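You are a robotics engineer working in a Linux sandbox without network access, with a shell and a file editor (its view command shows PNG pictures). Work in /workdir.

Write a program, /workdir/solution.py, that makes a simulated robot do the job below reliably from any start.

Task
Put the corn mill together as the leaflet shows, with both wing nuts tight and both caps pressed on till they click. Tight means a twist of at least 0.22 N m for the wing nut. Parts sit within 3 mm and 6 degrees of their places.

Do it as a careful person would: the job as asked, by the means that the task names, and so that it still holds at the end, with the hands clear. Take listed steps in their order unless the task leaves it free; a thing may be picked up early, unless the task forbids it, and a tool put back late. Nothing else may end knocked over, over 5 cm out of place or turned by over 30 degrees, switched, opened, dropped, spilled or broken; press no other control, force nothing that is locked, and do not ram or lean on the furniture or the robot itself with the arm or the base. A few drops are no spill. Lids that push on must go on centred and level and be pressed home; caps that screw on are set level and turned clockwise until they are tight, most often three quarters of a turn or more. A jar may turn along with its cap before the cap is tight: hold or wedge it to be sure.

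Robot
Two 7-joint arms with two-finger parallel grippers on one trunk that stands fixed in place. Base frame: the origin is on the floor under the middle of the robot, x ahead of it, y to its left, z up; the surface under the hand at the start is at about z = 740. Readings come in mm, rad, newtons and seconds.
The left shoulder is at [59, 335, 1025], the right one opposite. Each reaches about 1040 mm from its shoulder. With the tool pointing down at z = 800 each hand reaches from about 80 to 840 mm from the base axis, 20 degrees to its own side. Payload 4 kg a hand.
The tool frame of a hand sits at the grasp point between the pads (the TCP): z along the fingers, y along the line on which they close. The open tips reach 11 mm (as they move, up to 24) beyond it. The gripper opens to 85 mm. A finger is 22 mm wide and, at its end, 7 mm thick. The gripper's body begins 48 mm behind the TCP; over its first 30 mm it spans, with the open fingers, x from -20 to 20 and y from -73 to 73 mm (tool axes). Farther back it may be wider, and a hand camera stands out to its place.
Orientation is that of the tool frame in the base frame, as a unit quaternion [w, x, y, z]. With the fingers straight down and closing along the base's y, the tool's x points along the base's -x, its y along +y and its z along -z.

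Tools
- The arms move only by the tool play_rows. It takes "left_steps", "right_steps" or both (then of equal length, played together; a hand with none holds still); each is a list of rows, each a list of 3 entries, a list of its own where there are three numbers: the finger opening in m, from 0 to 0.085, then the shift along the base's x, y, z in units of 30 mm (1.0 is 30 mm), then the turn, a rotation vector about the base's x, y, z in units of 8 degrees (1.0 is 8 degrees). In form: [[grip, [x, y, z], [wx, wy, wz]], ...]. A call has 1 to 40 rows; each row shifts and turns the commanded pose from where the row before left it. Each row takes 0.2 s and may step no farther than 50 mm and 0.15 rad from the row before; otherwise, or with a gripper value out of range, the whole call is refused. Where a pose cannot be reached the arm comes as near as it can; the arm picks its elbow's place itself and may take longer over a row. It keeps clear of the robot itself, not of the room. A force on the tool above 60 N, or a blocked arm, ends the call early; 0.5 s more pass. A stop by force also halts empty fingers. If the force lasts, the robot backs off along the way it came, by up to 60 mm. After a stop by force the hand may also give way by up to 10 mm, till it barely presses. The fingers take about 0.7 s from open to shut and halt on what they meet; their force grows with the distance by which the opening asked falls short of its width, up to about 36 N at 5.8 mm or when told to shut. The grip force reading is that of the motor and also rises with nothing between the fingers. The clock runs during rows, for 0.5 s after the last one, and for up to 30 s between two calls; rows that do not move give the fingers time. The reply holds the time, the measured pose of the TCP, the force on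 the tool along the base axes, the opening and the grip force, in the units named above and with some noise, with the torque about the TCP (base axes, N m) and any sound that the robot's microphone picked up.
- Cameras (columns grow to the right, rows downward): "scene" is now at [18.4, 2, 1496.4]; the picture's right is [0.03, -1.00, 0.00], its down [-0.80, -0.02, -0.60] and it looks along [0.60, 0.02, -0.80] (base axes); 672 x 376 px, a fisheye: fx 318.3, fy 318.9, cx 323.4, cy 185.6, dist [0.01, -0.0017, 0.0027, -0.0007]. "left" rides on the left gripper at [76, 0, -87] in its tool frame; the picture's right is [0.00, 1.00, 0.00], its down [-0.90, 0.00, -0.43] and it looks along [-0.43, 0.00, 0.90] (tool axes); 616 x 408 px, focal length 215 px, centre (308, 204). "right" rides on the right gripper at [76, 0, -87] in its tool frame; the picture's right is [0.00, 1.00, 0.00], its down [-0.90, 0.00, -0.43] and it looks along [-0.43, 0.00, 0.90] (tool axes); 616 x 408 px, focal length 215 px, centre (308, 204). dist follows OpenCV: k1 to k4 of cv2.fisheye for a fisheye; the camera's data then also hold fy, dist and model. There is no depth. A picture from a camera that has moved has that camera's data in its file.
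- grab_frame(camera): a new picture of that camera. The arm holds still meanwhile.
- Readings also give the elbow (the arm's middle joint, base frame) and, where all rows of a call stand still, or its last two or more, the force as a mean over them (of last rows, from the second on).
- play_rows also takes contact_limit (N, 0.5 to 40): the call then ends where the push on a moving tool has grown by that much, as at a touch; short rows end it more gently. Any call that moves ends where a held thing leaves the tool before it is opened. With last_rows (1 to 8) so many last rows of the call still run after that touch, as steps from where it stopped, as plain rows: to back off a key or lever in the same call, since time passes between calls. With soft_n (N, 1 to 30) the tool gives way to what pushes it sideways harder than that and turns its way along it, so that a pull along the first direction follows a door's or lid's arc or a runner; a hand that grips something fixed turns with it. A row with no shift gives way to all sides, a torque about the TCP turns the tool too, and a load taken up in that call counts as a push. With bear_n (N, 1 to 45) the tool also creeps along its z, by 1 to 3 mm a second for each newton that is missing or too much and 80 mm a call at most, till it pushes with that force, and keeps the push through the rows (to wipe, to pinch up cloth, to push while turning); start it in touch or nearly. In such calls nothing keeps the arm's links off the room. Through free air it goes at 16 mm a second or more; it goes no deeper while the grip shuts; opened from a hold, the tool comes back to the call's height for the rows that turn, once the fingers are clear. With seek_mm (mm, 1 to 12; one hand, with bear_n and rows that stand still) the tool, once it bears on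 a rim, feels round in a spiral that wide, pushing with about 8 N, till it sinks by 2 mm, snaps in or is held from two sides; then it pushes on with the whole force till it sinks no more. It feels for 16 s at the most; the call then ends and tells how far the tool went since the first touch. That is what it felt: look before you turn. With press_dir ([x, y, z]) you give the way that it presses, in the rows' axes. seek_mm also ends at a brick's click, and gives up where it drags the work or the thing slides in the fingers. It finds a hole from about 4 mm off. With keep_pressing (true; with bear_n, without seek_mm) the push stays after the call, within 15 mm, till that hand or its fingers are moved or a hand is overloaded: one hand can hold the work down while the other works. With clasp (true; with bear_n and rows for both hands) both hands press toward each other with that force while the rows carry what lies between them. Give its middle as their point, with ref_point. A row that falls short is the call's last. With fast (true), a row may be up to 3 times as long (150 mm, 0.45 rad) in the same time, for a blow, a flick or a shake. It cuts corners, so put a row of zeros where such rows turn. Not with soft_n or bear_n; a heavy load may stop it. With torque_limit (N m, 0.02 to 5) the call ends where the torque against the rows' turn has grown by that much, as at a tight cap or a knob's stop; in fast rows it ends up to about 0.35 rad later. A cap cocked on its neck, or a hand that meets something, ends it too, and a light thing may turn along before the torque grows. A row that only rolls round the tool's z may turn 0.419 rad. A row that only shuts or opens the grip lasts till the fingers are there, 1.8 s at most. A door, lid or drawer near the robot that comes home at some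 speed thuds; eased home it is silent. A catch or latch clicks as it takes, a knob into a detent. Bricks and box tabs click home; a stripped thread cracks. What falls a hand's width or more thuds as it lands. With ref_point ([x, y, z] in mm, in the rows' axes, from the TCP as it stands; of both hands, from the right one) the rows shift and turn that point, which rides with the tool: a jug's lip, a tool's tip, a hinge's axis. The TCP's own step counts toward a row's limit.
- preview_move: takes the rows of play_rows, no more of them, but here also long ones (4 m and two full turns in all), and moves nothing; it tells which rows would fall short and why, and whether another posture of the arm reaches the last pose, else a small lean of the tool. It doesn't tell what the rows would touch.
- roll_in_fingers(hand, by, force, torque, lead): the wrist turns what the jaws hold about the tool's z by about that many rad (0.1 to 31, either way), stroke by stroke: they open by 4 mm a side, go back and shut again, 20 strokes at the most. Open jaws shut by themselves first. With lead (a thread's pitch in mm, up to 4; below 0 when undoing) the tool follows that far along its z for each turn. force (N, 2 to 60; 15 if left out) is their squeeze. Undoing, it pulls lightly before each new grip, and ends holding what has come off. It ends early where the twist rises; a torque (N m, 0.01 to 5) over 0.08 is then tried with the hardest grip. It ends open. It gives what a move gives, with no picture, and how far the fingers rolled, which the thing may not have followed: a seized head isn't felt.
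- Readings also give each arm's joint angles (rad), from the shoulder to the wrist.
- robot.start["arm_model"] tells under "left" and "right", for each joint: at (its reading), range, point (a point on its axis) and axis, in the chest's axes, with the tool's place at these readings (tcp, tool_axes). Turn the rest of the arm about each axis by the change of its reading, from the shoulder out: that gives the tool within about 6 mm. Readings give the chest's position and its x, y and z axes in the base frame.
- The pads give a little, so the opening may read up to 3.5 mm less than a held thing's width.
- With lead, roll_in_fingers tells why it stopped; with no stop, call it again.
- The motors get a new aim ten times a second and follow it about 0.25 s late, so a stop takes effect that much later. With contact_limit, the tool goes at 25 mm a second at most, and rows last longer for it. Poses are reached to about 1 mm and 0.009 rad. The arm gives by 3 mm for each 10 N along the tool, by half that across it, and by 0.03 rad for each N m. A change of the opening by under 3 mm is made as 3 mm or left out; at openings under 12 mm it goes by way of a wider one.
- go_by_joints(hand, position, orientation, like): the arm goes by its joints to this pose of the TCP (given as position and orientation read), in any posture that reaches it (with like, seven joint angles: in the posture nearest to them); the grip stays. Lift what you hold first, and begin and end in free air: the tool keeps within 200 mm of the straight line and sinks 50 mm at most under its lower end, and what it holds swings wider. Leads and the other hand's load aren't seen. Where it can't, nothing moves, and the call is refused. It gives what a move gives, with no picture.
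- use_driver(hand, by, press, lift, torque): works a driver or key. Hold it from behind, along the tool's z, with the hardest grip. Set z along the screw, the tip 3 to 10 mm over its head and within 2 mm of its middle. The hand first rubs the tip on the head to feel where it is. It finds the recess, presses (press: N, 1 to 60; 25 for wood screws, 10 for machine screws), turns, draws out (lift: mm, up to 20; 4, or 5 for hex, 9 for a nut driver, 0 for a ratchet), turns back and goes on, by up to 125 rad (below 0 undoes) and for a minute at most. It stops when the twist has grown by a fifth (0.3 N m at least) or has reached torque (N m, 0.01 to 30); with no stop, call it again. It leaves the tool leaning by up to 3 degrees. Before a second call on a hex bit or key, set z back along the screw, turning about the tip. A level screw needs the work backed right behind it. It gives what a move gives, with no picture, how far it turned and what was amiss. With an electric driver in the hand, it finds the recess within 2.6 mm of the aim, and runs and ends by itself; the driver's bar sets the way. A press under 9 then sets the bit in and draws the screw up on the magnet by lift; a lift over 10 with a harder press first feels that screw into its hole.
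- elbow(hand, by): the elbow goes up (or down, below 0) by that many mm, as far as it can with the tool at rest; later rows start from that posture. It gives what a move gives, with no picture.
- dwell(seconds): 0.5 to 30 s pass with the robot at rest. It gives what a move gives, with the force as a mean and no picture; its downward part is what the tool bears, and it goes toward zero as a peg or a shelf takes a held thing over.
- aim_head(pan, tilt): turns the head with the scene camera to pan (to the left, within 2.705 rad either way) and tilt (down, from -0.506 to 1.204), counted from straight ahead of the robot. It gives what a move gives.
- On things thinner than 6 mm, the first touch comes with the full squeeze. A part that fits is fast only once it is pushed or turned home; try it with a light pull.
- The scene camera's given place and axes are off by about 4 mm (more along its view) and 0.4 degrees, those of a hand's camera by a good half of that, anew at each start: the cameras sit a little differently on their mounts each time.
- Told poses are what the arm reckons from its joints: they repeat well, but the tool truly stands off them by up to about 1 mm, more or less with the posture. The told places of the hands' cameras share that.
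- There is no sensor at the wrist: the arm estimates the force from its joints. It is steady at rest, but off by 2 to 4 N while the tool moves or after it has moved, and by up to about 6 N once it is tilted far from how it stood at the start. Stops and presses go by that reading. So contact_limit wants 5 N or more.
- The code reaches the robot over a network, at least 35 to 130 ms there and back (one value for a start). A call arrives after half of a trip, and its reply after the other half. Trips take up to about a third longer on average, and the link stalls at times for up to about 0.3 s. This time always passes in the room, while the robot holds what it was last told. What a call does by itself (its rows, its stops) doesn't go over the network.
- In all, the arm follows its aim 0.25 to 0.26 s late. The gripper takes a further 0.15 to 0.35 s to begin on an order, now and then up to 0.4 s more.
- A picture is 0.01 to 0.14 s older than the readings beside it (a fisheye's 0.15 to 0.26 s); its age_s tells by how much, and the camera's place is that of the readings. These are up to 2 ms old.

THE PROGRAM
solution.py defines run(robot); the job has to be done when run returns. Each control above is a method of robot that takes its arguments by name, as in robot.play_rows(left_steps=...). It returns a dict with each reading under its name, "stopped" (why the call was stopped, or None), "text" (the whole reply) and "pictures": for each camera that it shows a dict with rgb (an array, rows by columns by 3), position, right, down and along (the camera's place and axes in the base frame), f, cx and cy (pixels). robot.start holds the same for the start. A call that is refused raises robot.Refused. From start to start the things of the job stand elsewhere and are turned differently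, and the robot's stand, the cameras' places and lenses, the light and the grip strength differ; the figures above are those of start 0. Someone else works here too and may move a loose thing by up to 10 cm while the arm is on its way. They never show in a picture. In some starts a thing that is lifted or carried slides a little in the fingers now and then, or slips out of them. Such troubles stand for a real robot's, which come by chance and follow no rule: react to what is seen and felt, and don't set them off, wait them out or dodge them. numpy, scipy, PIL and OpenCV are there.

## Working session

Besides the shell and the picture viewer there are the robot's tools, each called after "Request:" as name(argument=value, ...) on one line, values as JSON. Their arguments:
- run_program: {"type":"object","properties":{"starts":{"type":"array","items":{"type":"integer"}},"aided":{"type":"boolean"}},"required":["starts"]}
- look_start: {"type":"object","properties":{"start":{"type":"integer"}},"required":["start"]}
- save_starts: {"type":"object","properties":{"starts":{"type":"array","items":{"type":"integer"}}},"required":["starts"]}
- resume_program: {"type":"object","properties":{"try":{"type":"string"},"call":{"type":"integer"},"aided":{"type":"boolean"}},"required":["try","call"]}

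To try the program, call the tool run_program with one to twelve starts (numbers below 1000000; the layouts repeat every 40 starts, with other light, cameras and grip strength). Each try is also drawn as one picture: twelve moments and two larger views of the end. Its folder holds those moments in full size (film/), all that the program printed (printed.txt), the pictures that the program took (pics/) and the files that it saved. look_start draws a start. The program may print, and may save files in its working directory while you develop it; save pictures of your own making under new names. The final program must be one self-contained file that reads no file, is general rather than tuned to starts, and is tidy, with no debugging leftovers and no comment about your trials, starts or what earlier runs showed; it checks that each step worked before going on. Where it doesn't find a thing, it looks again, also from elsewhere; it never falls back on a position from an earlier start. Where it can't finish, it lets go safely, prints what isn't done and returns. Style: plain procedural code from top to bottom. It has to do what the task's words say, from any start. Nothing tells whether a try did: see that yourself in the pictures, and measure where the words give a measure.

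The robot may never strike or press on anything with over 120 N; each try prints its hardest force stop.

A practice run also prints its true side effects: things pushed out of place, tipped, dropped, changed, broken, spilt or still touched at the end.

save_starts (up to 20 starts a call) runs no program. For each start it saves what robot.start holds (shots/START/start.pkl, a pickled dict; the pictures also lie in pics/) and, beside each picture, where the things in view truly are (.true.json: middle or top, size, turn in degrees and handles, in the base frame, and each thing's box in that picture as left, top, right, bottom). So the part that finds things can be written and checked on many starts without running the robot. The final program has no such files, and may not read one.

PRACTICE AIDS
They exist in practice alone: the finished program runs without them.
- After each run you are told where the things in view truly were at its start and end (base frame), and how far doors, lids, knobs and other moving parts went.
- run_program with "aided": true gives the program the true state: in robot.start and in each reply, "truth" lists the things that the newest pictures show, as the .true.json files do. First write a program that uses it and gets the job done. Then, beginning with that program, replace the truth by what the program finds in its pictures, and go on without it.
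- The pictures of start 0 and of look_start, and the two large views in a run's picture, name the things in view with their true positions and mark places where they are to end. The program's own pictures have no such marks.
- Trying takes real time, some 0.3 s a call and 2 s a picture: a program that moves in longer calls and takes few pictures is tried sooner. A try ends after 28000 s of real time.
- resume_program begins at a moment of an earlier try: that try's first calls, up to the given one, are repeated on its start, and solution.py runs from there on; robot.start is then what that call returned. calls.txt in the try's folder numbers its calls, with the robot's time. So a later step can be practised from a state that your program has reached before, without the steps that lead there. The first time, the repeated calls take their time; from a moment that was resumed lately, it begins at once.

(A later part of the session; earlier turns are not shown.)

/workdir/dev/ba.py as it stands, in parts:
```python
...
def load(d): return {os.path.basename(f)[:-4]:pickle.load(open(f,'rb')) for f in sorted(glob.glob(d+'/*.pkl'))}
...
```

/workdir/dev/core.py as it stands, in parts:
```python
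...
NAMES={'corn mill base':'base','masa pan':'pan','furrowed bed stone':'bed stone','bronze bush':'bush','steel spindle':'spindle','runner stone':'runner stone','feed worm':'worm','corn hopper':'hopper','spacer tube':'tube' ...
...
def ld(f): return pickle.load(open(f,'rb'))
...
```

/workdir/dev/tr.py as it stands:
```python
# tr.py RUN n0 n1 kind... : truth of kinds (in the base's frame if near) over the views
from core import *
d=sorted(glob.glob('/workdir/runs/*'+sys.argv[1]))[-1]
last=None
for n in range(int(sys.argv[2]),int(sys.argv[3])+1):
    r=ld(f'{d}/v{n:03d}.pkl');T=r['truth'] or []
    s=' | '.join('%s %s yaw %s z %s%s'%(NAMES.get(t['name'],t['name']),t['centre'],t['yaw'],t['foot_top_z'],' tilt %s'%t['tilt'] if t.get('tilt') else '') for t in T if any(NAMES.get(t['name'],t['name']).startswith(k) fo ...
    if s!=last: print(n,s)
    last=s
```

View /tmp/m.png

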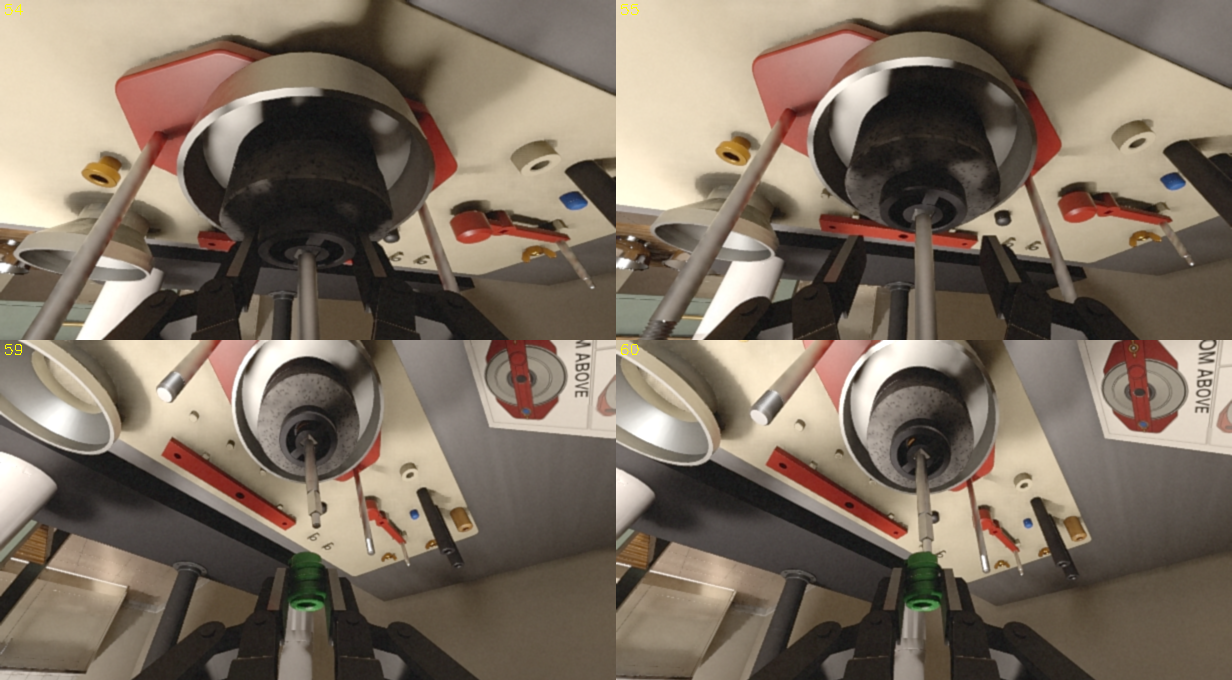

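```bash
cd /workdir/dev; for s in 0 2 3 4 5 7 8 13 19; do echo "== $s"; W=150 ./st 021_start$s 1h 40 | grep -E "bear|lower|sought" | sed -E 's/^ +#[0-9]+ [0-9.]+ //; s/: the torque grew.*//' ; done; echo; for s in 0 2 3 4 5 7 8 13; do echo "== $s"; W=150 ./st 021_start$s 4h 60 | grep -E "bear|lower|sought|measured (sp|ru)" | sed -E 's/^ +#[0-9]+ [0-9.]+ //; s/: the torque grew.*//' ; done
```

```text
== 0
   lower 24 -> 32.9 [ 0.4 -0.22]
   lower 24 -> 32.9 [ 0.4 -0.22]
l bear=8 torq=0.15 [670.7 62.7 823.3] yaw -131.8 F [ 0.1 -1.1 -4.4] Tz -0.06 gap 25.2 | STOP22
== 2
   lower 24 -> 32.5 [ 0.93 -0.34]
   lower 24 -> 32.5 [ 0.33 -0.24]
l bear=8 torq=0.15 [519.2 127.3 821.7] yaw -126.4 F [-0.4 1. -3.7] Tz 0.07 gap 25.2 | STOP26
== 3
   lower 24 -> 32.5 [ 0.24 -0.24]
   lower 24 -> 32.5 [ 0.24 -0.24]
l bear=8 torq=0.15 [643.6 62. 832. ] yaw -174.0 F [ 1.3 -1.4 -4. ] Tz -0.01 gap 25.3 | STOP4
l bear=8 torq=0.15 [642.6 61.8 823. ] yaw 132.1 F [ 0. -1.4 -3.2] Tz 0.01 gap 25.3 | STOP28
== 4
   lower 24 -> 32.6 [ 0.86 -0.67]
   lower 24 -> 32.6 [ 0.86 -0.67]
l bear=8 torq=0.15 [464.7 148.2 831.8] yaw -170.6 F [-0.4 -0.2 -2.1] Tz -0.17 gap 25.5 | STOP4
l bear=8 torq=0.15 [464.9 148. 831.6] yaw -174.2 F [-0.3 0.3 -3.1] Tz -0.12 gap 25.5 | STOP3
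l bear=8 torq=0.15 [464.9 148. 831.6] yaw -174.2 F [-1.4 1.3 1.9] Tz -0.13 gap 25.5 | 
l bear=10 seek=4 [457.4 139.8 831.7] yaw -176.1 F [ 3.8 -0.9 1.9] Tz -0.05 gap 25.5 | went: [-7.4, -8.4, 0.3]
   sought 32.7 [-5.34 -8.89]
   lower 24 -> 32.7 [-5.34 -7.97]
l bear=8 torq=0.15 [459.7 139.8 831.8] yaw -160.0 F [-0.3 0.8 -2.4] Tz -0.16 gap 25.5 | STOP9
l bear=8 torq=0.15 [459.5 139.1 831.6] yaw -169.4 F [-0.2 -0.7 -3.6] Tz -0.09 gap 25.5 | STOP6
l bear=8 torq=0.15 [459.2 138.6 831.8] yaw -175.6 F [-4.3 0.6 4. ] Tz -0.09 gap 25.5 | 
l bear=10 seek=4 [459.5 139.1 831.8] yaw -175.9 F [-2.3 -1.9 1.7] Tz -0.04 gap 25.5 | went: [0.3, 0.6, 0.0]
   sought 32.8 [-3.43 -9.69]
   lower 24 -> 33 [-3.64 -8.87]
l bear=8 torq=0.15 [462.7 139.8 831.9] yaw -134.1 F [-0.7 0.4 -3.5] Tz -0.21 gap 25.2 | STOP22
l bear=8 torq=0.15 [463.3 139.9 831.9] yaw -144.1 F [-1.1 1.4 -4.7] Tz -0.2 gap 25.2 | STOP6
l bear=8 torq=0.15 [462.6 139.5 831.9] yaw -147.1 F [-0.7 -0.5 -4.3] Tz -0.06 gap 25.2 | STOP3
l bear=10 seek=4 [462.8 140.1 831.7] yaw -147.1 F [-1. -0.4 3.3] Tz -0.1 gap 25.2 | went: [0.1, 0.6, 0.0]
   sought 32.7 [-0.11 -8.46]
   lower 24 -> 32.7 [-1.24 -7.97]
l bear=8 torq=0.15 [464. 140.4 832. ] yaw -140.5 F [ 0.2 0.8 -3.8] Tz -0.17 gap 25.2 | STOP8
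l bear=8 torq=0.15 [464. 139.1 831.7] yaw 169.0 F [ 0. 0.6 -3.8] Tz -0.07 gap 25.2 | STOP28
l bear=8 torq=0.15 [464.5 139.1 831.7] yaw 173.6 F [-0.1 -0.8 -4.3] Tz -0.07 gap 25.2 | STOP4
l bear=10 seek=4 [463.2 148.4 822.2] yaw 169.8 F [-0.7 0. -4.4] Tz -0.05 gap 25.2 | went: [-1.4, 9.3, -9.5] / STOP3: it sank and bears aga
   sought 23.2 [-0.79 0.33]
== 5
   lower 24 -> 32.7 [ 0.68 -0.31]
   lower 24 -> 32.7 [-0.02 -0.21]
l bear=8 torq=0.15 [583.9 98.9 831.3] yaw -174.0 F [ 0. -1. -1.9] Tz 0.15 gap 25.2 | STOP4
l bear=8 torq=0.15 [583.5 98.8 822.2] yaw 131.1 F [-0.1 -2.2 -2.9] Tz 0.14 gap 25.2 | STOP28
== 7
   lower 24 -> 33 [ 0.05 -0.44]
   lower 24 -> 33 [ 0.05 -0.34]
l bear=8 torq=0.15 [525.7 87.4 823.4] yaw -135.0 F [ 0.8 0.9 -2.7] Tz 0.35 gap 25.3 | STOP26
== 8
   lower 24 -> 33 [ 1.31 -0.02]
   lower 24 -> 33 [ 1.01 -0.12]
l bear=8 torq=0.15 [604.3 161.8 831.7] yaw -152.3 F [ 0.6 -0.6 -1.1] Tz 0.04 gap 25.2 | STOP8
l bear=8 torq=0.15 [604.5 162. 823. ] yaw 144.5 F [ 0.9 -0.7 -0.7] Tz 0.1 gap 25.2 | 
== 13
   lower 24 -> 24.2 [0.03 0.23]
== 19
   lower 24 -> 31.2 [ 0.44 -0.79]
   lower 24 -> 31.2 [ 0.04 -0.49]
l bear=8 torq=0.15 [737.8 79.7 833.2] yaw 160.4 F [ 1.2 -0.5 0.7] Tz 0.01 gap 25.8 | STOP7
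l bear=8 torq=0.15 [738.9 80.7 824.8] yaw 134.3 F [ 0.8 -0.7 -2.2] Tz -0.04 gap 25.8 | STOP15

== 0
   measured spindle 51 [ 0.38 0.72 -0. ] <0.4 -0.2 48.0 yaw 90.5 tilt 0.3> 0.39
   lower 48 -> 47.9 [0.9 0.57]
   measured spindle 53 [ 1.84 -0.35 -0.01] <0.4 -0.2 48.0 yaw 90.0 tilt 0.9> 0.48
   measured runner stone 53 [ 0.76 -0.29 0. ] <0.7 0.6 48.0 yaw -89.9> 0.62
== 2
   measured spindle 51 [ 0.88 -1.33 -0. ] <-0.1 -0.2 48.0 yaw 91.3 tilt 0.4> 0.37
   lower 48 -> 54 [ 0.73 -0.34]
   lower 48 -> 53.9 [ 0.73 -0.34]
l bear=8 torq=0.15 [513.9 121.2 851. ] yaw 34.2 F [-0.4 0.9 2.4] Tz 0.04 gap 54 | 
l bear=8 torq=0.15 [512.9 123.3 850.2] yaw 18.4 F [-1.1 0.8 -2. ] Tz 0.01 gap 54 | STOP10
l bear=8 torq=0.15 [513.4 123.1 850.2] yaw 19.9 F [0.2 1.2 1.4] Tz -0.05 gap 54 | 
l bear=10 seek=4 [514.1 123.7 847.5] yaw 19.0 F [1. 1.7 2. ] Tz 0.11 gap 54 | went: [0.8, 0.7, -2.6]
   sought 49.8 [2.05 0.08]
   measured spindle 53 [ 2.53 -2.54 -0.07] <-0.0 -0.2 48.0 yaw 91.0 tilt 1.8> 0.53
   measured runner stone 53 [ 0.83 -0.78 0. ] <0.8 0.6 48.0 yaw -89.9> 0.64
== 3
   measured spindle 48 [-1.58 -0. -0. ] <0.3 0.7 48.0 yaw -0.9 tilt 0.4> 0.45
   lower 48 -> 47.9 [-1.19 0.13]
   measured spindle 50 [-0.36 0.36 -0. ] <0.3 0.7 48.0 yaw -1.2 tilt 0.6> 0.53
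   measured runner stone 50 [-0.65 0.5 0. ] <-0.2 0.0 48.0 yaw -91.6> 0.59
== 4
   measured spindle 51 [ 0.86 -1.69 -0.02] <-0.3 1.0 48.0 yaw 89.8 tilt 0.9> 0.4
   lower 48 -> 52.6 [ 1.08 -1.3 ]
   lower 48 -> 52.8 [ 1.28 -1.6 ]
l bear=8 torq=0.15 [471.2 147.9 850.1] yaw -166.5 F [ 0.4 -1.1 1. ] Tz -0.29 gap 56.1 | 
l bear=8 torq=0.15 [472.7 149.3 850.1] yaw -169.0 F [-0.3 1.1 -2.5] Tz -0.06 gap 56.1 | STOP3
l bear=8 torq=0.15 [473. 147.5 849.9] yaw 179.8 F [-1.1 2.6 4. ] Tz 0.04 gap 56.1 | 
l bear=10 seek=4 [473.1 147.8 849.7] yaw 178.4 F [-1.3 1.1 3.7] Tz -0.14 gap 54.3 | went: [0.1, 0.4, -0.2]
   sought 51.6 [ 2.47 -0.94]
   lower 48 -> 51.8 [ 3.28 -1.2 ]
l bear=8 torq=0.15 [474.3 147.9 849.7] yaw -174.3 F [ 0. 2.2 -2.5] Tz -0.13 gap 54.3 | STOP6
l bear=8 torq=0.15 [474.1 146.1 849.8] yaw -176.6 F [ 0. 1.4 -2.7] Tz -0.05 gap 54.3 | STOP3
l bear=8 torq=0.15 [475.3 146. 849.7] yaw 179.2 F [0.2 2.1 5.9] Tz -0.08 gap 54.3 | 
l bear=10 seek=4 [475.2 145.5 847.9] yaw 176.6 F [-2.6 1.5 4.5] Tz -0.26 gap 54 | went: [-0.1, -0.2, -1.6]
   sought 49.7 [ 4.96 -3.27]
   measured spindle 54 [-0.18 0.86 0.01] <-0.3 1.0 48.0 yaw 89.4 tilt 0.6> 0.21
   measured runner stone 54 [ 0.31 -2. 0. ] <1.7 1.3 48.0 yaw -1.5> 0.59
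== 5
   measured spindle 44 [ 1.21 0.82 -0.01] <0.1 -0.5 48.0 yaw -0.3 tilt 0.7> 0.36
   lower 48 -> 48.1 [1.88 1.6 ]
   measured spindle 46 [ 1.94 1.08 -0.04] <0.1 -0.5 48.0 yaw -0.5 tilt 1.6> 0.63
   measured runner stone 46 [0.85 1.07 0. ] <-1.0 0.3 48.0 yaw -0.4> 0.63
== 7
   measured spindle 44 [-0.24 -0.85 -0.01] <-0.4 0.8 48.0 yaw 91.5 tilt 0.6> 0.46
   lower 48 -> 48.5 [-0.11 -1.53]
   measured spindle 46 [ 0.45 -2.37 -0.04] <-0.4 0.8 48.0 yaw 91.7 tilt 1.6> 0.6
   measured runner stone 46 [-0.26 -1.6 0. ] <1.2 0.7 48.0 yaw -179.1> 0.62
== 8
   measured spindle 44 [-0.35 1.42 -0.01] <0.5 0.3 48.0 yaw 88.1 tilt 0.9> 0.47
   lower 48 -> 48 [-0.46 2.31]
   measured spindle 46 [ 0.28 1.42 -0.03] <0.4 0.3 48.0 yaw 88.3 tilt 1.4> 0.58
   measured runner stone 46 [-0.61 1.52 0. ] <-1.2 0.0 48.0 yaw -91.9> 0.6
== 13
   measured spindle 44 [-1.68 -1.45 -0.01] <-1.0 0.2 48.0 yaw 91.9 tilt 0.8> 0.35
   lower 48 -> 50.4 [-2.59 -1.97]
   measured spindle 46 [ 0.69 -0.49 0. ] <-1.0 0.2 48.0 yaw 91.9 tilt 0.8> 0.6
   measured runner stone 46 [-1.91 -1.23 0. ] <0.1 -1.7 48.0 yaw -177.6> 0.57
```

```bash
cd /workdir/dev; W=170 ./st 021_start0 11 22;  W=170 ./st 021_start8 13 12; W=170 ./st 021_start3 13 6; W=170 ./st 021_start19 3 30
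```

```text
== step 11 washer call 262 t 493.9
   plan washer (7.335 (left 183.9 -10 0 24))
   sight washer [90] 1.08 [0.63] <515.2 -148.2 757.0> [0.03 0.12 0. ]
      free [-0.27 -0.31 -0.87]
   sight washer [90, 91] 0.7 [0.62 0.19] <515.1 -148.3 757.0> [-0.15 -0.07 0. ]
   missed washer 0 [ 0.34 -1.28 2.99]
   plan washer (12.33 (left 183.9 -10 0 24))
   sight washer [92] 1.08 [0.63] <515.7 -148.6 757.0> [ 0.61 -0.32 0. ]
      free [0.05 0.06 0.18]
   sight washer [92, 93] 0.78 [0.63 0.28] <515.6 -148.6 757.0> [-0.09 0.01 0. ]
   gripped washer 94 16 moved [-0.09 -0.47 0. ] held [-1.37 0.5 23.51] [-1.45 0.56 23.56] 0.24
== step 11h washer call 280 t 518.9
   load 95 slide 0.44 [ 0.26 -0.21 0.23] [0.03 0.54 0. ] 0.62
   measured base 95 [-0.05 0.03 0. ] <671.9 62.4 750.0 yaw -86.1> 0.54
   post [0.15 0.18] 0.43
    #284 525.8 l cont=9 [662.2 159.7 937.9] yaw -162.2 F [1.1 0.6 0.1] Tz 0.07 gap 16 | STOP6: force
   lower 148.5 -> 164.5 [-0.41 -0.26]
    #285 528.1 l cont=9 [662.7 159.7 923.6] yaw -162.2 F [ 0.2 -1.3 2. ] Tz 0.01 gap 16 | STOP8: force
   lower 148.5 -> 150.2 [ 0.09 -0.26]
   measured base 97 [ 0.18 -0.59 0. ] <672.2 62.0 750.0 yaw -86.1> 0.51
   post [0.07 0.29] 0.48
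   measured washer 97 [-0.32 -0.08 0. ] <-97.9 -0.3 148.5 yaw 100.2> 0.63
== step 13 wing nut call 281 t 528.3
   plan wing nut (6.726 (left 0 -20 0 36.8))
   sight wing nut [95] 1.39 [0.58] <573.4 -140.0 750.0 yaw 146.8> [-0.48 0.17 0. ]
      free [-0.1 0.12 -0.49]
   sight wing nut [95, 96] 1.35 [0.59 0.54] <573.3 -139.9 750.0 yaw 146.7> [-0.11 0.12 0. ]
    #287 537.6 l cont=9 [ 568. -136.1 785.6] yaw 146.7 F [ 0.3 -0.3 3.1] Tz 0.16 gap 36.7 | STOP8: force
   missed wing nut 36.7 [-0.06 0.32 8.43]
   plan wing nut (11.69 (left 0 -20 0 36.8))
   sight wing nut [97] 1.3 [0.55] <572.9 -139.8 750.0 yaw 146.6> [-0.36 0.12 0. ]
      free [-0.1 0.24 -1.15]
   sight wing nut [97, 98] 1.29 [0.54 0.55] <573.1 -139.7 750.0 yaw 146.7> [0.22 0.08 0. ]
    #296 548.7 l cont=9 [ 567.5 -136.4 785.6] yaw 146.2 F [0. 0.5 3.1] Tz 0.06 gap 36.7 | STOP8: force
== step 13 wing nut call 344 t 668.3
   plan wing nut (inf None)
TROUBLE no hand can bring the wing nut to its place
   plan wing nut (inf None)
TROUBLE no hand can bring the wing nut to its place
   plan wing nut (inf None)
== step 3 spindle call 91 t 190.8
   plan spindle (4.302 (left 180 -30 0 26.9))
   sight spindle [35] 0.55 [0.22] <724.6 -100.0 750.0 yaw -7.3> [-1.76 -6.2 0. ]
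   plan spindle (4.736 (left 180 -30 0 26.9))
   sight spindle [38] 0.54 [0.22] <723.0 -102.2 750.0 yaw -14.8> [-3.34 -8.4 0. ]
   plan spindle (4.816 (left 90 -30 0 26.9))
   sight spindle [41] 0.41 [0.17] <724.5 -99.7 750.0 yaw 88.3> [-1.66 -5.74 0. ]
   plan spindle (4.719 (left 180 -30 0 26.9))
   sight spindle [44] 0.53 [0.21] <723.7 -101.7 750.0 yaw -16.8> [-2.68 -7.87 0. ]
TROUBLE the spindle could not be picked up
   plan spindle (4.819 (left 90 -30 0 26.9))
   sight spindle [48] 0.47 [0.19] <724.7 -99.8 750.0 yaw 90.8> [-1.39 -5.95 0. ]
   plan spindle (4.861 (left 90 -30 0 26.9))
   sight spindle [51] 0.37 [0.15] <724.4 -101.5 750.0 yaw 86.0> [-1.73 -7.78 0. ]
   plan spindle (4.739 (left 180 -30 0 26.9))
   sight spindle [54] 0.6 [0.24] <724.2 -99.8 750.0 yaw -15.9> [-2.03 -5.89 0. ]
      free [ 0.03 -0.07 0.19]
   sight spindle [54, 55] 0.45 [0.13 0.3 ] <726.4 -91.8 740.0 yaw -12.6> [ 2.19 7.99 -10. ]
   plan spindle (4.71 (left 180 -30 0 26.9))
   sight spindle [58] 0.61 [0.24] <723.9 -101.9 750.0 yaw -16.5> [-2.37 -8.05 0. ]
      free [-0.55 -0.25 -2.77]
   sight spindle [58, 59] 0.6 [0.18 0.4 ] <731.2 -103.4 750.0 yaw -21.2> [ 7.37 -1.49 0. ]
   gripped spindle 60 7.2 moved [0.03 0.68 0. ] held [-63.55 3.85 125.16] [-65.57 3.75 123.92] 0.08
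== step 3h spindle call 159 t 401.8
   load 61 slide 1.02 [ 0.82 -0.09 0.58] [0.02 0.36 0.11] -0.08
   measured base 61 [-0.85 0.09 0. ] <739.8 79.0 750.0 yaw -102.0> 0.76
   measured bush 61 [-0.03 0.28 0. ] <-0.1 0.3 50.0 yaw 50.2> 0.45
    #163 408.4 l cont=9 [734.4 82.2 973.5] yaw 167.8 F [-0.3 3. 2.3] Tz -0.22 gap 6.8 | STOP5: force
   lower 48 -> 83.4 [ 1.35 -0.46]
    #165 425.7 l bear=10 seek=4 [733.2 84.7 972.1] yaw 166.9 F [2.7 1. 9.7] Tz -0.05 gap 6.8 | went: [0.2, 1.5, -1.5]
```

```bash
cd /workdir/dev; export OMP_NUM_THREADS=1; python3 tr.py 021_start0 88 100 washer | cut -c1-200; python3 tr.py 021_start8 95 97 wing; python3 tr.py 021_start19 35 35 spindle; python3 vw.py 021_start0 90 91 ; cp /tmp/m.png /tmp/a.png; python3 vw.py 021_start8 95 96; cp /tmp/m.png /tmp/b.png;  python3 vw.py 021_start19 35 55; python3 -c "
import cv2,numpy as np
cv2.imwrite('/tmp/m.png',np.vstack([cv2.imread('/tmp/%s.png'%k) for k in 'abm']))"
```

```text
88 
90 washer [515.0, -148.0, 758.0] yaw -86.0 z [757.0, 759.0] | washer [519.0, -198.0, 758.0] yaw -86.0 z [757.0, 759.0]
92 washer [516.0, -148.0, 758.0] yaw -85.0 z [757.0, 759.0] | washer [519.0, -198.0, 758.0] yaw -86.0 z [757.0, 759.0]
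94 washer [516.0, -149.0, 758.0] yaw -85.0 z [757.0, 759.0] | washer [519.0, -198.0, 758.0] yaw -86.0 z [757.0, 759.0]
95 washer [665.0, 161.0, 936.0] yaw -71.0 z [935.0, 937.0] | washer [519.0, -198.0, 758.0] yaw -86.0 z [757.0, 759.0]
96 washer [665.0, 161.0, 901.0] yaw -71.0 z [900.0, 902.0] | washer [519.0, -198.0, 758.0] yaw -86.0 z [757.0, 759.0]
97 washer [665.0, 161.0, 899.0] yaw -71.0 z [898.0, 899.0] | washer [519.0, -198.0, 758.0] yaw -86.0 z [757.0, 759.0]
100 washer [665.0, 161.0, 899.0] yaw -71.0 z [898.0, 899.0] | washer [518.0, -198.0, 758.0] yaw -86.0 z [757.0, 759.0]
95 wing nut [580.0, -244.0, 760.0] yaw -146.0 z [750.0, 770.0] | wing nut [573.0, -140.0, 760.0] yaw -34.0 z [750.0, 770.0]
35 spindle [727.0, -94.0, 822.0] yaw -94.0 z [750.0, 894.0]
```

View /tmp/m.png

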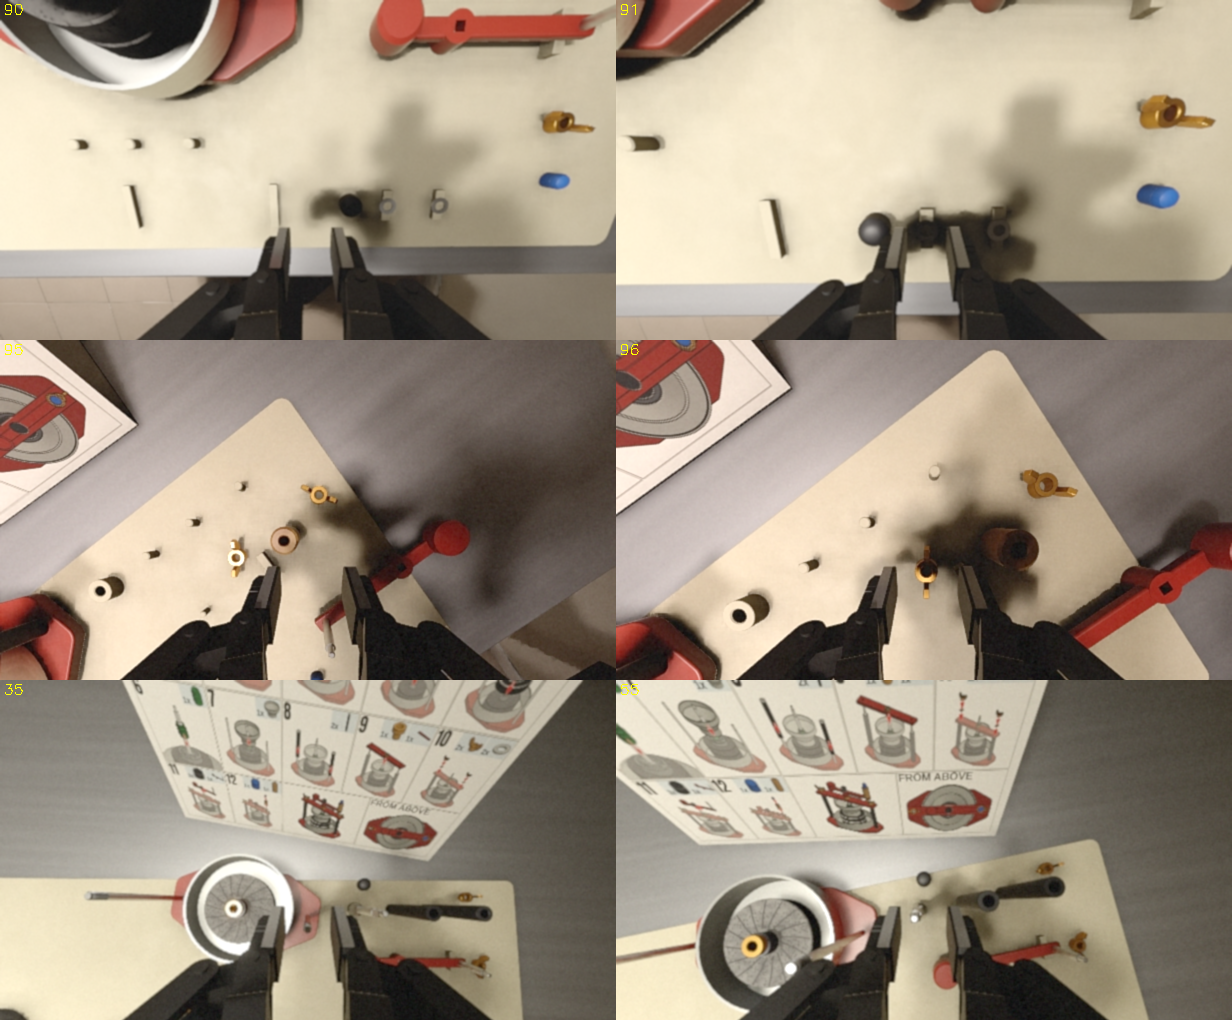

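```bash
cd /workdir/dev; export OMP_NUM_THREADS=1; W=200 ./st 021_start0 4 12;  W=200 ./st 021_start2 4 12; W=200 ./st 021_start7 10 12; python3 tr.py 021_start0 40 50 runner;  python3 tr.py 021_start2 40 50 runner; W=170 ./st 021_start13 5 40 | grep -v -E "free|cont=9"
```

```text
== step 4 runner stone call 109 t 209.5
   plan runner stone (5.633 (left 195 30 0 75))
    #111 217.4 l  [ 514.1 405.2 1101.4] yaw -171.6 F [-0.2 -0.5 2.1] Tz 0.07 gap 75.1 | left hand out of reach, approached as far as the arm can: row 10 (row 10: joint 6 at its end (1 is at the should
    #112 218.2 l  [ 515.2 404. 1102.1] yaw -170.8 F [ 0. -0.1 1.7] Tz 0.03 gap 75.1 | left hand out of reach, approached as far as the arm can: row 1 (row 1: joint 6 at its end (1 is at the shoulder);
   sight runner stone [41] 1.01 [0.66] <502.4 434.9 750.0 yaw 16.0> [-0.48 0.43 0. ]
    #114 219.1 l  [ 514.7 406.5 1103.5] yaw -169.9 F [ 0.4 -1.2 1.4] Tz -0.11 gap 74.8 | left hand out of reach, approached as far as the arm can: row 1 (row 1: joint 6 at its end (1 is at the shoulde
    #115 219.8 l  [ 514.2 407.9 1104.1] yaw -168.5 F [-0.3 -1.5 1.2] Tz -0.05 gap 74.8 | left hand out of reach, approached as far as the arm can: row 1 (row 1: joint 6 at its end (1 is at the shoulde
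      free [-0.54 0.06 -2.12]
   sight runner stone [41, 42] 1.02 [0.66 0.67] <502.4 434.9 750.0 yaw 15.7> [ 0. -0.03 0. ]
   gripped runner stone 43 54 moved [-0.69 -0.2 0. ] held [17.48 -0.23 45.3 ] [17.93 -0.23 45.73] 0.6
    #121 230 l  [508.5 438.1 838.2] yaw -149.1 F [-0.6 -1.4 1.5] Tz -0.09 gap 4.4 | STOP6: the held thing left the tool
TROUBLE the runner stone slipped out of the fingers
== step 4 runner stone call 109 t 206.2
   plan runner stone (5.626 (left 195 30 0 75))
   sight runner stone [41] 1.15 [0.74] <321.1 498.8 750.0 yaw 34.8> [ 0.43 -0.09 0. ]
      free [-0.54 -0.34 -0.79]
   sight runner stone [41, 42] 1.1 [0.73 0.71] <320.9 499.0 750.0 yaw 33.2> [-0.25 0.2 0. ]
   gripped runner stone 43 54.3 moved [-0.27 0.09 0. ] held [17.74 0.1 45.07] [17.5 0.12 45.75] 0.7
== step 4h runner stone call 119 t 227.4
    #120 228.8 l  [325.7 504.6 925.4] yaw -131.7 F [-0.5 0.4 -0.8] Tz 0.2 gap 0 | STOP4: the held thing left the tool
TROUBLE the runner stone slipped out of the fingers
   plan runner stone (5.128 (left 285 30 0 75))
   sight runner stone [45] 0.15 [0.1] <312.9 490.9 877.5 yaw 30.2 tilt 0.2> [-8.02 -8.15 0. ]
   plan runner stone (5.231 (left 195 30 0 75))
== step 10 bush call 222 t 434.5
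   plan bush (5.184 (right 340.8 10 0 42))
   sight bush [77] 1.19 [0.79] <440.3 138.4 750.0> [ 0.29 -0.44 0. ]
      free [-0.04 0.04 0.09]
   sight bush [77, 78] 1.11 [0.78 0.69] <440.4 138.6 750.0> [0.06 0.19 0. ]
   gripped bush 79 21.6 moved [0.77 0.62 0. ] held [ 2.77 0.38 38.4 ] [ 2.48 0.41 38.84] 0.54
== step 10h bush call 232 t 455.6
    #233 457.1 r  [437.2 140. 951.5] yaw -19.1 F [ 0.4 -0.4 0.5] Tz 0 gap 0 | STOP5: the held thing left the tool
TROUBLE the bush slipped out of the fingers
   plan bush (3.317 (right 250.8 0 0 42))
   sight bush [81] 0.09 [0.09] <437.5 143.0 913.2 yaw 0.0 tilt 0.2> [-3.48 3.86 0. ]
   plan bush (5.098 (right 340.8 10 0 42))
40 runner stone [502.0, 435.0, 769.0] yaw 15.0 z [750.0, 788.0]
44 runner stone [503.0, 435.0, 769.0] yaw 17.0 z [750.0, 788.0]
40 runner stone [321.0, 499.0, 769.0] yaw -145.0 z [750.0, 788.0]
44 runner stone [322.0, 500.0, 769.0] yaw -148.0 z [750.0, 788.0]
50 runner stone [323.0, 499.0, 769.0] yaw -148.0 z [750.0, 788.0]
== step 5 worm call 129 t 255.8
   plan worm (6.02 (left 193.1 -30 0 42))
   sight worm [47] 1.08 [0.75] <463.2 69.1 750.0> [-0.38 0.52 0. ]
   sight worm [47, 48] 1.12 [0.75 0.82] <463.4 68.8 750.0> [ 0.16 -0.28 0. ]
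   gripped worm 49 22.5 moved [0.21 0.49 0. ] held [-11.88 -5.56 38.99] [-11.89 -5.65 39.44] 0.32
== step 5h worm call 138 t 275.7
TROUBLE the worm sits badly in the fingers
   plan worm (6.022 (left 193.1 -30 0 42))
   sight worm [51] 1.08 [0.75] <465.5 64.6 750.0> [ 1.97 -4.69 0. ]
   sight worm [51, 52] 1.12 [0.75 0.81] <465.6 64.2 750.0> [ 0.02 -0.39 0. ]
   missed worm 30.4 [ 0.59 -6.21 0.11]
   plan worm (6.901 (right 328.1 30 0 42))
   sight worm [53] 1 [0.7] <466.0 62.5 750.0> [ 0.44 -1.69 0. ]
   sight worm [53, 54] 0.93 [0.7 0.6] <466.0 62.4 750.0> [ 0.01 -0.1 0. ]
   gripped worm 55 21.6 moved [-0.76 0.58 0. ] held [10.11 0.01 34.12] [ 9.39 0.06 34.53] 0.39
== step 5h worm call 163 t 330.3
   load 56 slide 1.21 [-0.69 0.01 0.45] [0.03 0.7 0. ] 0.53
   measured base 56 [-0.23 -0.09 0. ] <605.1 47.2 750.0 yaw -86.9> 0.73
   measured spindle 56 [-0.22 -1.22 -0.02] <-1.0 0.2 48.0 yaw 91.1 tilt 1.2> 0.33
   lower 88 -> 191.9 [ 0.04 -0.79]
   lower 88 -> 191.7 [-0.06 -2.09]
    #170 355.4 r bear=10 seek=4 [596.4 47. 976.3] yaw 6.6 F [-2.1 -0.1 8.9] Tz -0.35 gap 21.6 | went: [0.5, 1.7, 0.0]
   sought 191.8 [0.84 2.84]
   lower 88 -> 192 [1.34 2.11]
    #173 374.3 r bear=10 seek=4 [599.4 47.6 976.2] yaw 6.8 F [-2.1 0.4 9.1] Tz -0.4 gap 21.6 | went: [1.2, -1.0, -0.1]
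   sought 191.8 [4.4 3.61]
   lower 88 -> 191.9 [2.74 1.51]
    #176 393.1 r bear=10 seek=4 [600.8 47.5 976. ] yaw 6.6 F [-1.3 -0.9 7. ] Tz -0.22 gap 21.6 | went: [0.5, -0.8, 0.0]
   sought 191.6 [5.67 3.5 ]
   lower 88 -> 191.7 [4.04 0.81]
    #179 412 r bear=10 seek=4 [601.9 47.2 976.1] yaw 6.5 F [-0.4 0.5 7.2] Tz -0.27 gap 21.6 | went: [0.7, 0.2, 0.0]
   sought 191.7 [6.69 3.13]
```

```bash
cd /workdir/dev; export OMP_NUM_THREADS=1; python3 - <<'E'
from core import *
for s in range(20):
    ts=sum([json.load(open(f))['things'] for f in glob.glob(f'/workdir/shots/{s}/pics/*.true.json')],[])
    seen=set()
    for t in ts:
        k=(t['name'],tuple(t['centre']))
        if k in seen: continue
        seen.add(k)
        if t['name'] in NAMES and (t.get('tilt',0)>3 or t['foot_top_z'][0]<748): print(s,t['name'],t['centre'],t['yaw'],t.get('tilt'),t['foot_top_z'])
    print(s,'others',[(n,c) for n,c in seen if n not in NAMES],len([1 for n,c in seen if n in NAMES]))
E
python3 vw.py 020_start6 17 18 ; cp /tmp/m.png /tmp/a.png; python3 vw.py 020_start10 17 18;  python3 -c "
import cv2,numpy as np
cv2.imwrite('/tmp/m.png',np.vstack([cv2.imread('/tmp/%s.png'%k) for k in 'am']))"
```

```text
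0 others [] 16
1 others [] 16
2 others [] 16
3 others [] 16
4 wooden crank grip [591.0, -180.0, 762.0] -48.0 0 [740.0, 784.0]
4 others [] 16
5 others [] 16
6 bronze bush [389.0, 54.0, 761.0] -177.0 8 [749.0, 773.0]
6 others [] 16
7 others [] 16
8 others [] 16
9 others [] 16
10 others [] 16
11 others [] 16
12 others [] 16
13 others [] 16
14 others [] 16
15 others [] 16
16 others [] 16
17 others [] 16
18 others [] 16
19 others [] 16Traceback (most recent call last):
  File "/workdir/dev/vw.py", line 5, in <module>
    n,*k=a.split(':');v=lv(d,int(n))
                        ~~^^^^^^^^^^
  File "/workdir/dev/core.py", line 25, in lv
    r=ld(f'{d}/v{n:03d}.pkl');p=dict(r['picture'],rgb=cv2.imdecode(r['picture']['rgb'],1))
  File "/workdir/dev/core.py", line 12, in ld
    def ld(f): return pickle.load(open(f,'rb'))
                                  ~~~~^^^^^^^^
FileNotFoundError: [Errno 2] No such file or directory: '/workdir/runs/020_start6/v017.pkl'
Traceback (most recent call last):
  File "/workdir/dev/vw.py", line 5, in <module>
    n,*k=a.split(':');v=lv(d,int(n))
                        ~~^^^^^^^^^^
  File "/workdir/dev/core.py", line 25, in lv
    r=ld(f'{d}/v{n:03d}.pkl');p=dict(r['picture'],rgb=cv2.imdecode(r['picture']['rgb'],1))
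  File "/workdir/dev/core.py", line 12, in ld
    def ld(f): return pickle.load(open(f,'rb'))
                                  ~~~~^^^^^^^^
FileNotFoundError: [Errno 2] No such file or directory: '/workdir/runs/020_start10/v017.pkl'
```

View /tmp/m.png

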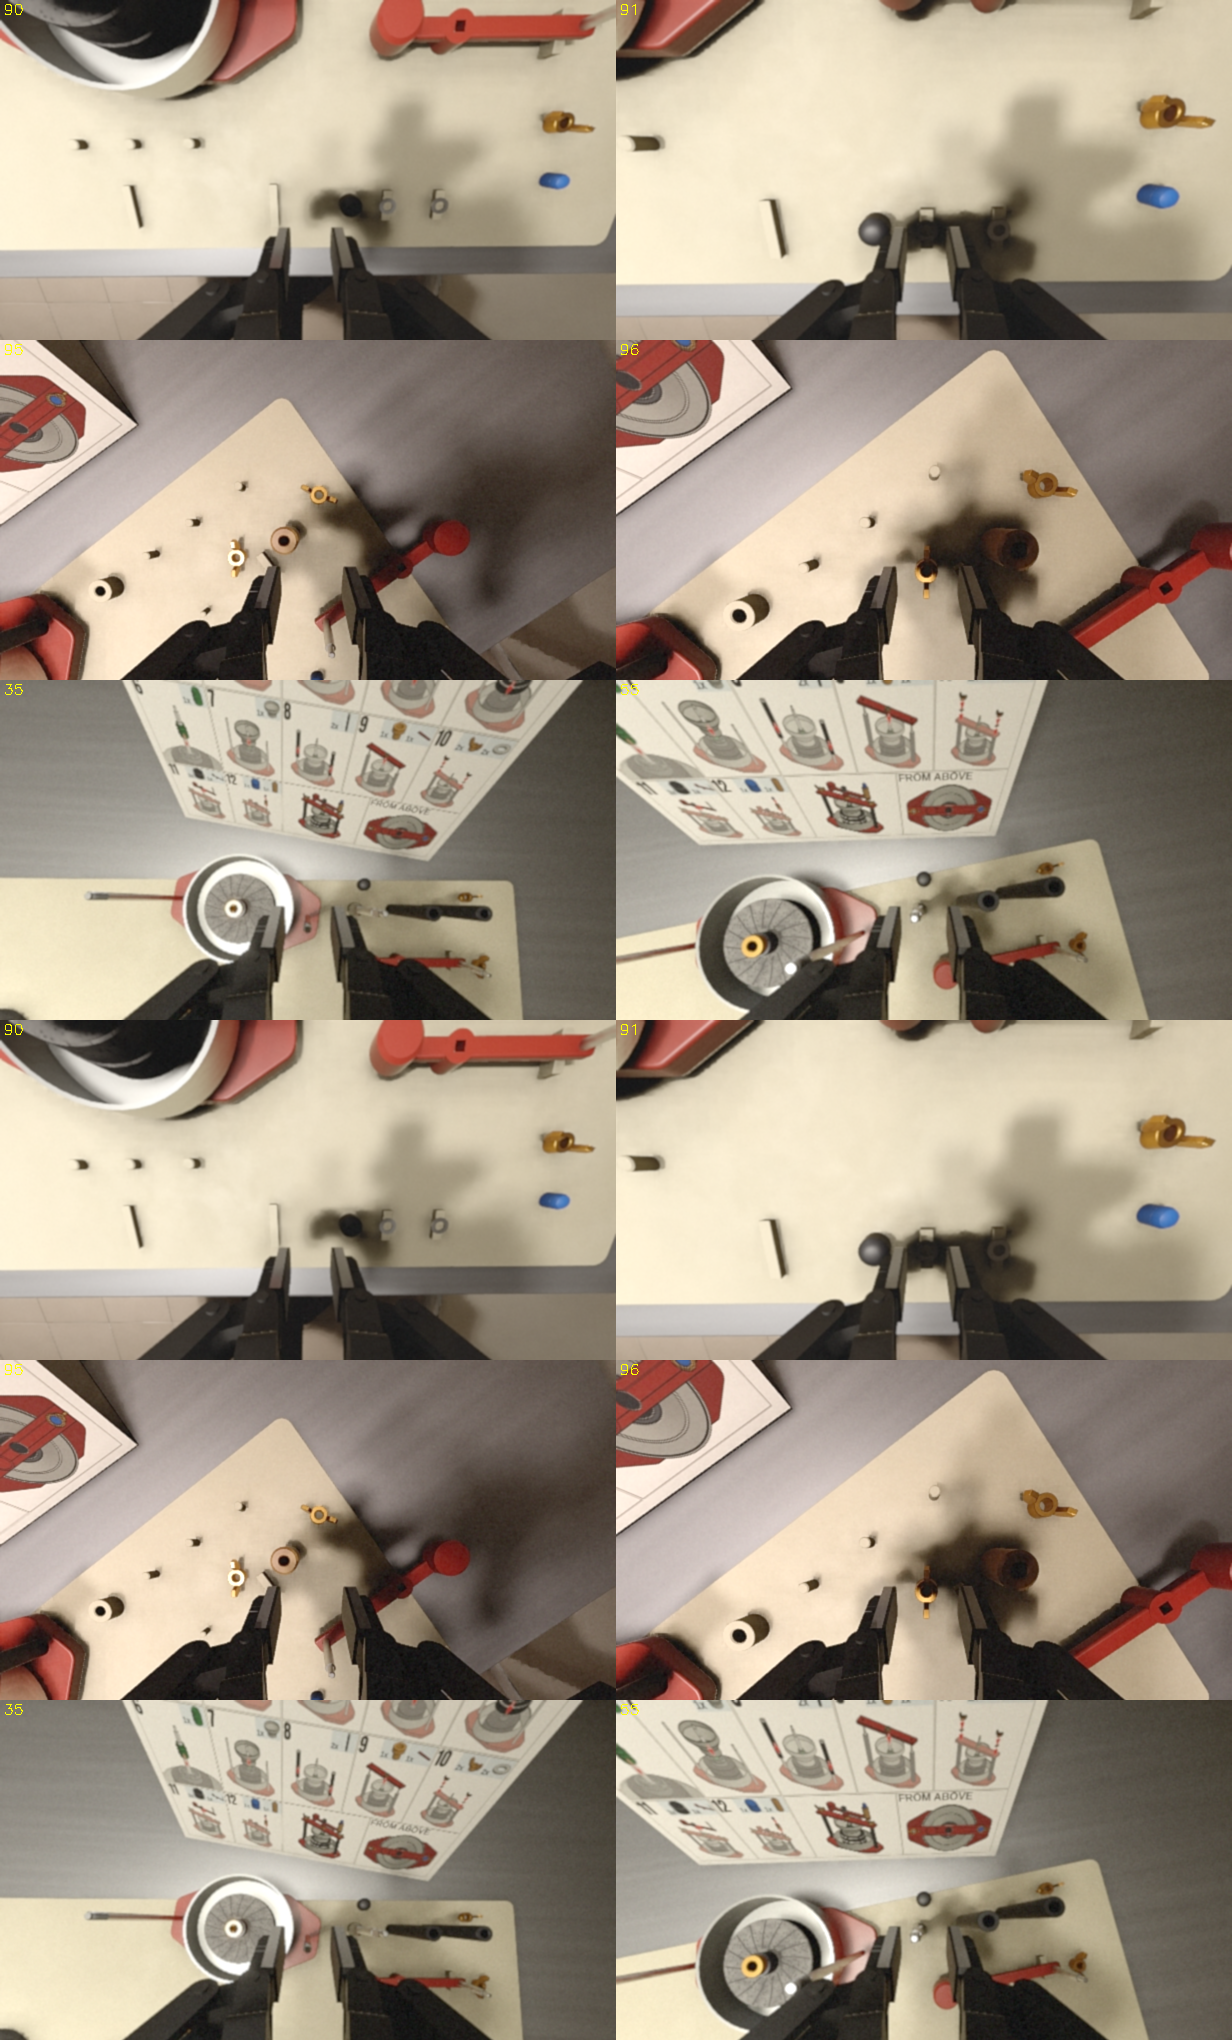

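```bash
cd /workdir/dev; export OMP_NUM_THREADS=1; ls ../runs/020_start6 | tr '\n' ' '; echo; ls ../runs/020_start10 | tr '\n' ' '; echo; tail -5 ../runs/020_start6/log.txt | cut -c1-200; tail -3 ../runs/020_start6/printed.txt | cut -c1-200; python3 - <<'E'
from core import *
for d in sorted(glob.glob('/workdir/runs/019_*')+glob.glob('/workdir/runs/020_*')):
    seen=set()
    for f in sorted(glob.glob(d+'/v*.pkl')):
        for t in ld(f)['truth'] or []:
            k=(t['name'],tuple(t['centre']))
            if k in seen: continue
            seen.add(k)
            if t['name'] not in NAMES or (t.get('tilt',0)>3 or t['foot_top_z'][0]<748): print(d[-11:],f[-7:],t['name'],t['centre'],t['yaw'],t.get('tilt'),t['foot_top_z'])
E
```

```text
calls.txt film film.png log.txt pics printed.txt solution.py v001.pkl v002.pkl v003.pkl v004.pkl v005.pkl v006.pkl v007.pkl v008.pkl v009.pkl v010.pkl v011.pkl v012.pkl v013.pkl v014.pkl v015.pkl v016.pkl 
calls.txt film film.png log.txt pics printed.txt solution.py v001.pkl v002.pkl v003.pkl v004.pkl v005.pkl v006.pkl v007.pkl v008.pkl v009.pkl v010.pkl v011.pkl v012.pkl v013.pkl v014.pkl v015.pkl v016.pkl 
   try washer [687.51 147.25] 0.34 [688.31 149.38 757. ]
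   try washer [383.51 121.25] 0.36 [383.15 122. 757. ]
   try washer [695.51 33.25] 0.41 [696.41 32.55 757. ]
found washer <336.1 -166.3 757.0 yaw -0.0 tilt 0.0>
found washer <637.4 -183.0 757.0 yaw -0.0 tilt 0.0>
/019_start3 009.pkl wing nut [760.0, -304.0, 750.0] -54.0 0 [740.0, 760.0]
/019_start4 001.pkl wooden crank grip [591.0, -180.0, 762.0] -48.0 0 [740.0, 784.0]
/020_start6 001.pkl bronze bush [389.0, 54.0, 761.0] -177.0 8 [749.0, 773.0]
```

```bash
cd /workdir/dev; export OMP_NUM_THREADS=1; ls ../runs/020_start6/pics | tr '\n' ' '; tail -4 ../runs/020_start6/calls.txt | cut -c1-200; cat t_survey.py; grep -h "found wing" ../runs/020_start{6,10}/log.txt; python3 - <<'E'
from core import *
for d in sorted(glob.glob('/workdir/runs/019_start10')+glob.glob('/workdir/runs/020_*')+glob.glob('/workdir/runs/007_start6')):
    seen=set()
    for f in sorted(glob.glob(d+'/v*.pkl')):
        for t in ld(f)['truth'] or []:
            k=(t['name'],tuple(t['centre']))
            if k in seen: continue
            seen.add(k)
            if t['name'] in ('wing nut','corn mill base','bridge bar'): print(d[-11:],f[-7:],t)
E
```

```text
000_left.json 000_left.png 000_right.json 000_right.png 000_scene.json 000_scene.png 005_right.json 005_right.png 007_right.json 007_right.png 009_right.json 009_right.png 012_right.json 012_right.png 014_right.json 014_right.png 017_right.json 017_right.png 019_right.json 019_right.png 022_right.json 022_right.png 026_left.json 026_left.png 029_left.json 029_left.png 031_left.json 031_left.png 033_left.json 033_left.png 036_left.json 036_left.png 038_left.json 038_left.png 041_left.json 041_left.png 043_left.json 043_left.png 31 64.3 s play_rows
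32 64.4 s grab_frame
33 68.2 s play_rows
34 68.3 s grab_frame
def run(robot):
    robot=spy(robot);job=new_job(robot)
    t=[t for t in robot.start['truth'] if t['name']=='corn mill base'][0]
    c=np.array([*t['centre'][:2],MAT])
    job['things'].append({'kind':'base','pose':pose(*c,t['yaw'])})
    use_hand(job,'left');use_hand(job,'right')
    job['reply']=robot.aim_head(pan=0.15,tilt=0.95)
    r=robot.grab_frame(camera='scene');p=r['pictures']['scene'];keep(job,'scene',p,make_view(p));print(list(r),list(job['reply']['pictures']))
    for hand,side in SIDES.items():
        use_hand(job,hand);arm=job['arms'][hand]
        def shot(target,dist,yaws,slants=(10,20,30)):
            opts=[eye_pose(target,dist,y,l,s) for y in yaws for s in slants for l in (0,-15,15,-30,30) if -30<s-l-CAMERA_LEAN<1]
            opts=[o for o in opts if o[2,3]>955]
            costs=[strain(arm,o)+.05*i for i,o in enumerate(opts)]
            if min(costs)==np.inf: print('no pose',target,yaws);return
            g=opts[int(np.argmin(costs))];travel(job,hand,g);photograph(job,hand)
            print(hand,g[:3,3].round(),round(yaw_of(g)),round(lean_of(g)),np.round(posture(arm,g)),np.degrees(job['reply'][hand+'_joint angles']).round())
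        for dx,dy in ((-150,420),(40,420),(40,220),(-150,220)):
            shot(c+[dx,dy*side,0],330,[side*a for a in (180,150,120,90,60,30)])
        for y in (270,180,90,0):
            shot(c+[-20,0,0],330,[side*(y+a) for a in (0,20,-20,40)],(15,5,25,-5))
found wing nut <391.0 -287.0 750.0 yaw 155.5 tilt 0.0>
found wing nut <333.9 -117.0 750.0 yaw -1.4 tilt 0.0>
found wing nut <527.8 -309.9 750.0 yaw 12.7 tilt 0.0>
found wing nut <592.1 -248.3 740.0 yaw 128.8 tilt 0.0>
/007_start6 001.pkl {'name': 'corn mill base', 'centre': [496.0, 91.0, 832.0], 'size': [232.0, 124.0, 165.0], 'yaw': -88.0, 'tilt': 0, 'foot_top_z': [750.0, 915.0]}
/007_start6 001.pkl {'name': 'bridge bar', 'centre': [327.0, 64.0, 762.0], 'size': [228.0, 32.0, 10.0], 'yaw': -88.0, 'tilt': 0, 'foot_top_z': [757.0, 767.0]}
019_start10 001.pkl {'name': 'corn mill base', 'centre': [572.0, 56.0, 832.0], 'size': [232.0, 124.0, 165.0], 'yaw': -97.0, 'tilt': 0, 'foot_top_z': [750.0, 915.0]}
019_start10 001.pkl {'name': 'bridge bar', 'centre': [401.0, 56.0, 762.0], 'size': [228.0, 32.0, 10.0], 'yaw': -97.0, 'tilt': 0, 'foot_top_z': [757.0, 767.0]}
020_start10 001.pkl {'name': 'corn mill base', 'centre': [572.0, 56.0, 832.0], 'size': [232.0, 124.0, 165.0], 'yaw': -97.0, 'tilt': 0, 'foot_top_z': [750.0, 915.0]}
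020_start10 001.pkl {'name': 'bridge bar', 'centre': [401.0, 56.0, 762.0], 'size': [228.0, 32.0, 10.0], 'yaw': -97.0, 'tilt': 0, 'foot_top_z': [757.0, 767.0]}
/020_start6 001.pkl {'name': 'corn mill base', 'centre': [496.0, 91.0, 832.0], 'size': [232.0, 124.0, 165.0], 'yaw': -88.0, 'tilt': 0, 'foot_top_z': [750.0, 915.0]}
/020_start6 001.pkl {'name': 'bridge bar', 'centre': [327.0, 64.0, 762.0], 'size': [228.0, 32.0, 10.0], 'yaw': -88.0, 'tilt': 0, 'foot_top_z': [757.0, 767.0]}
```

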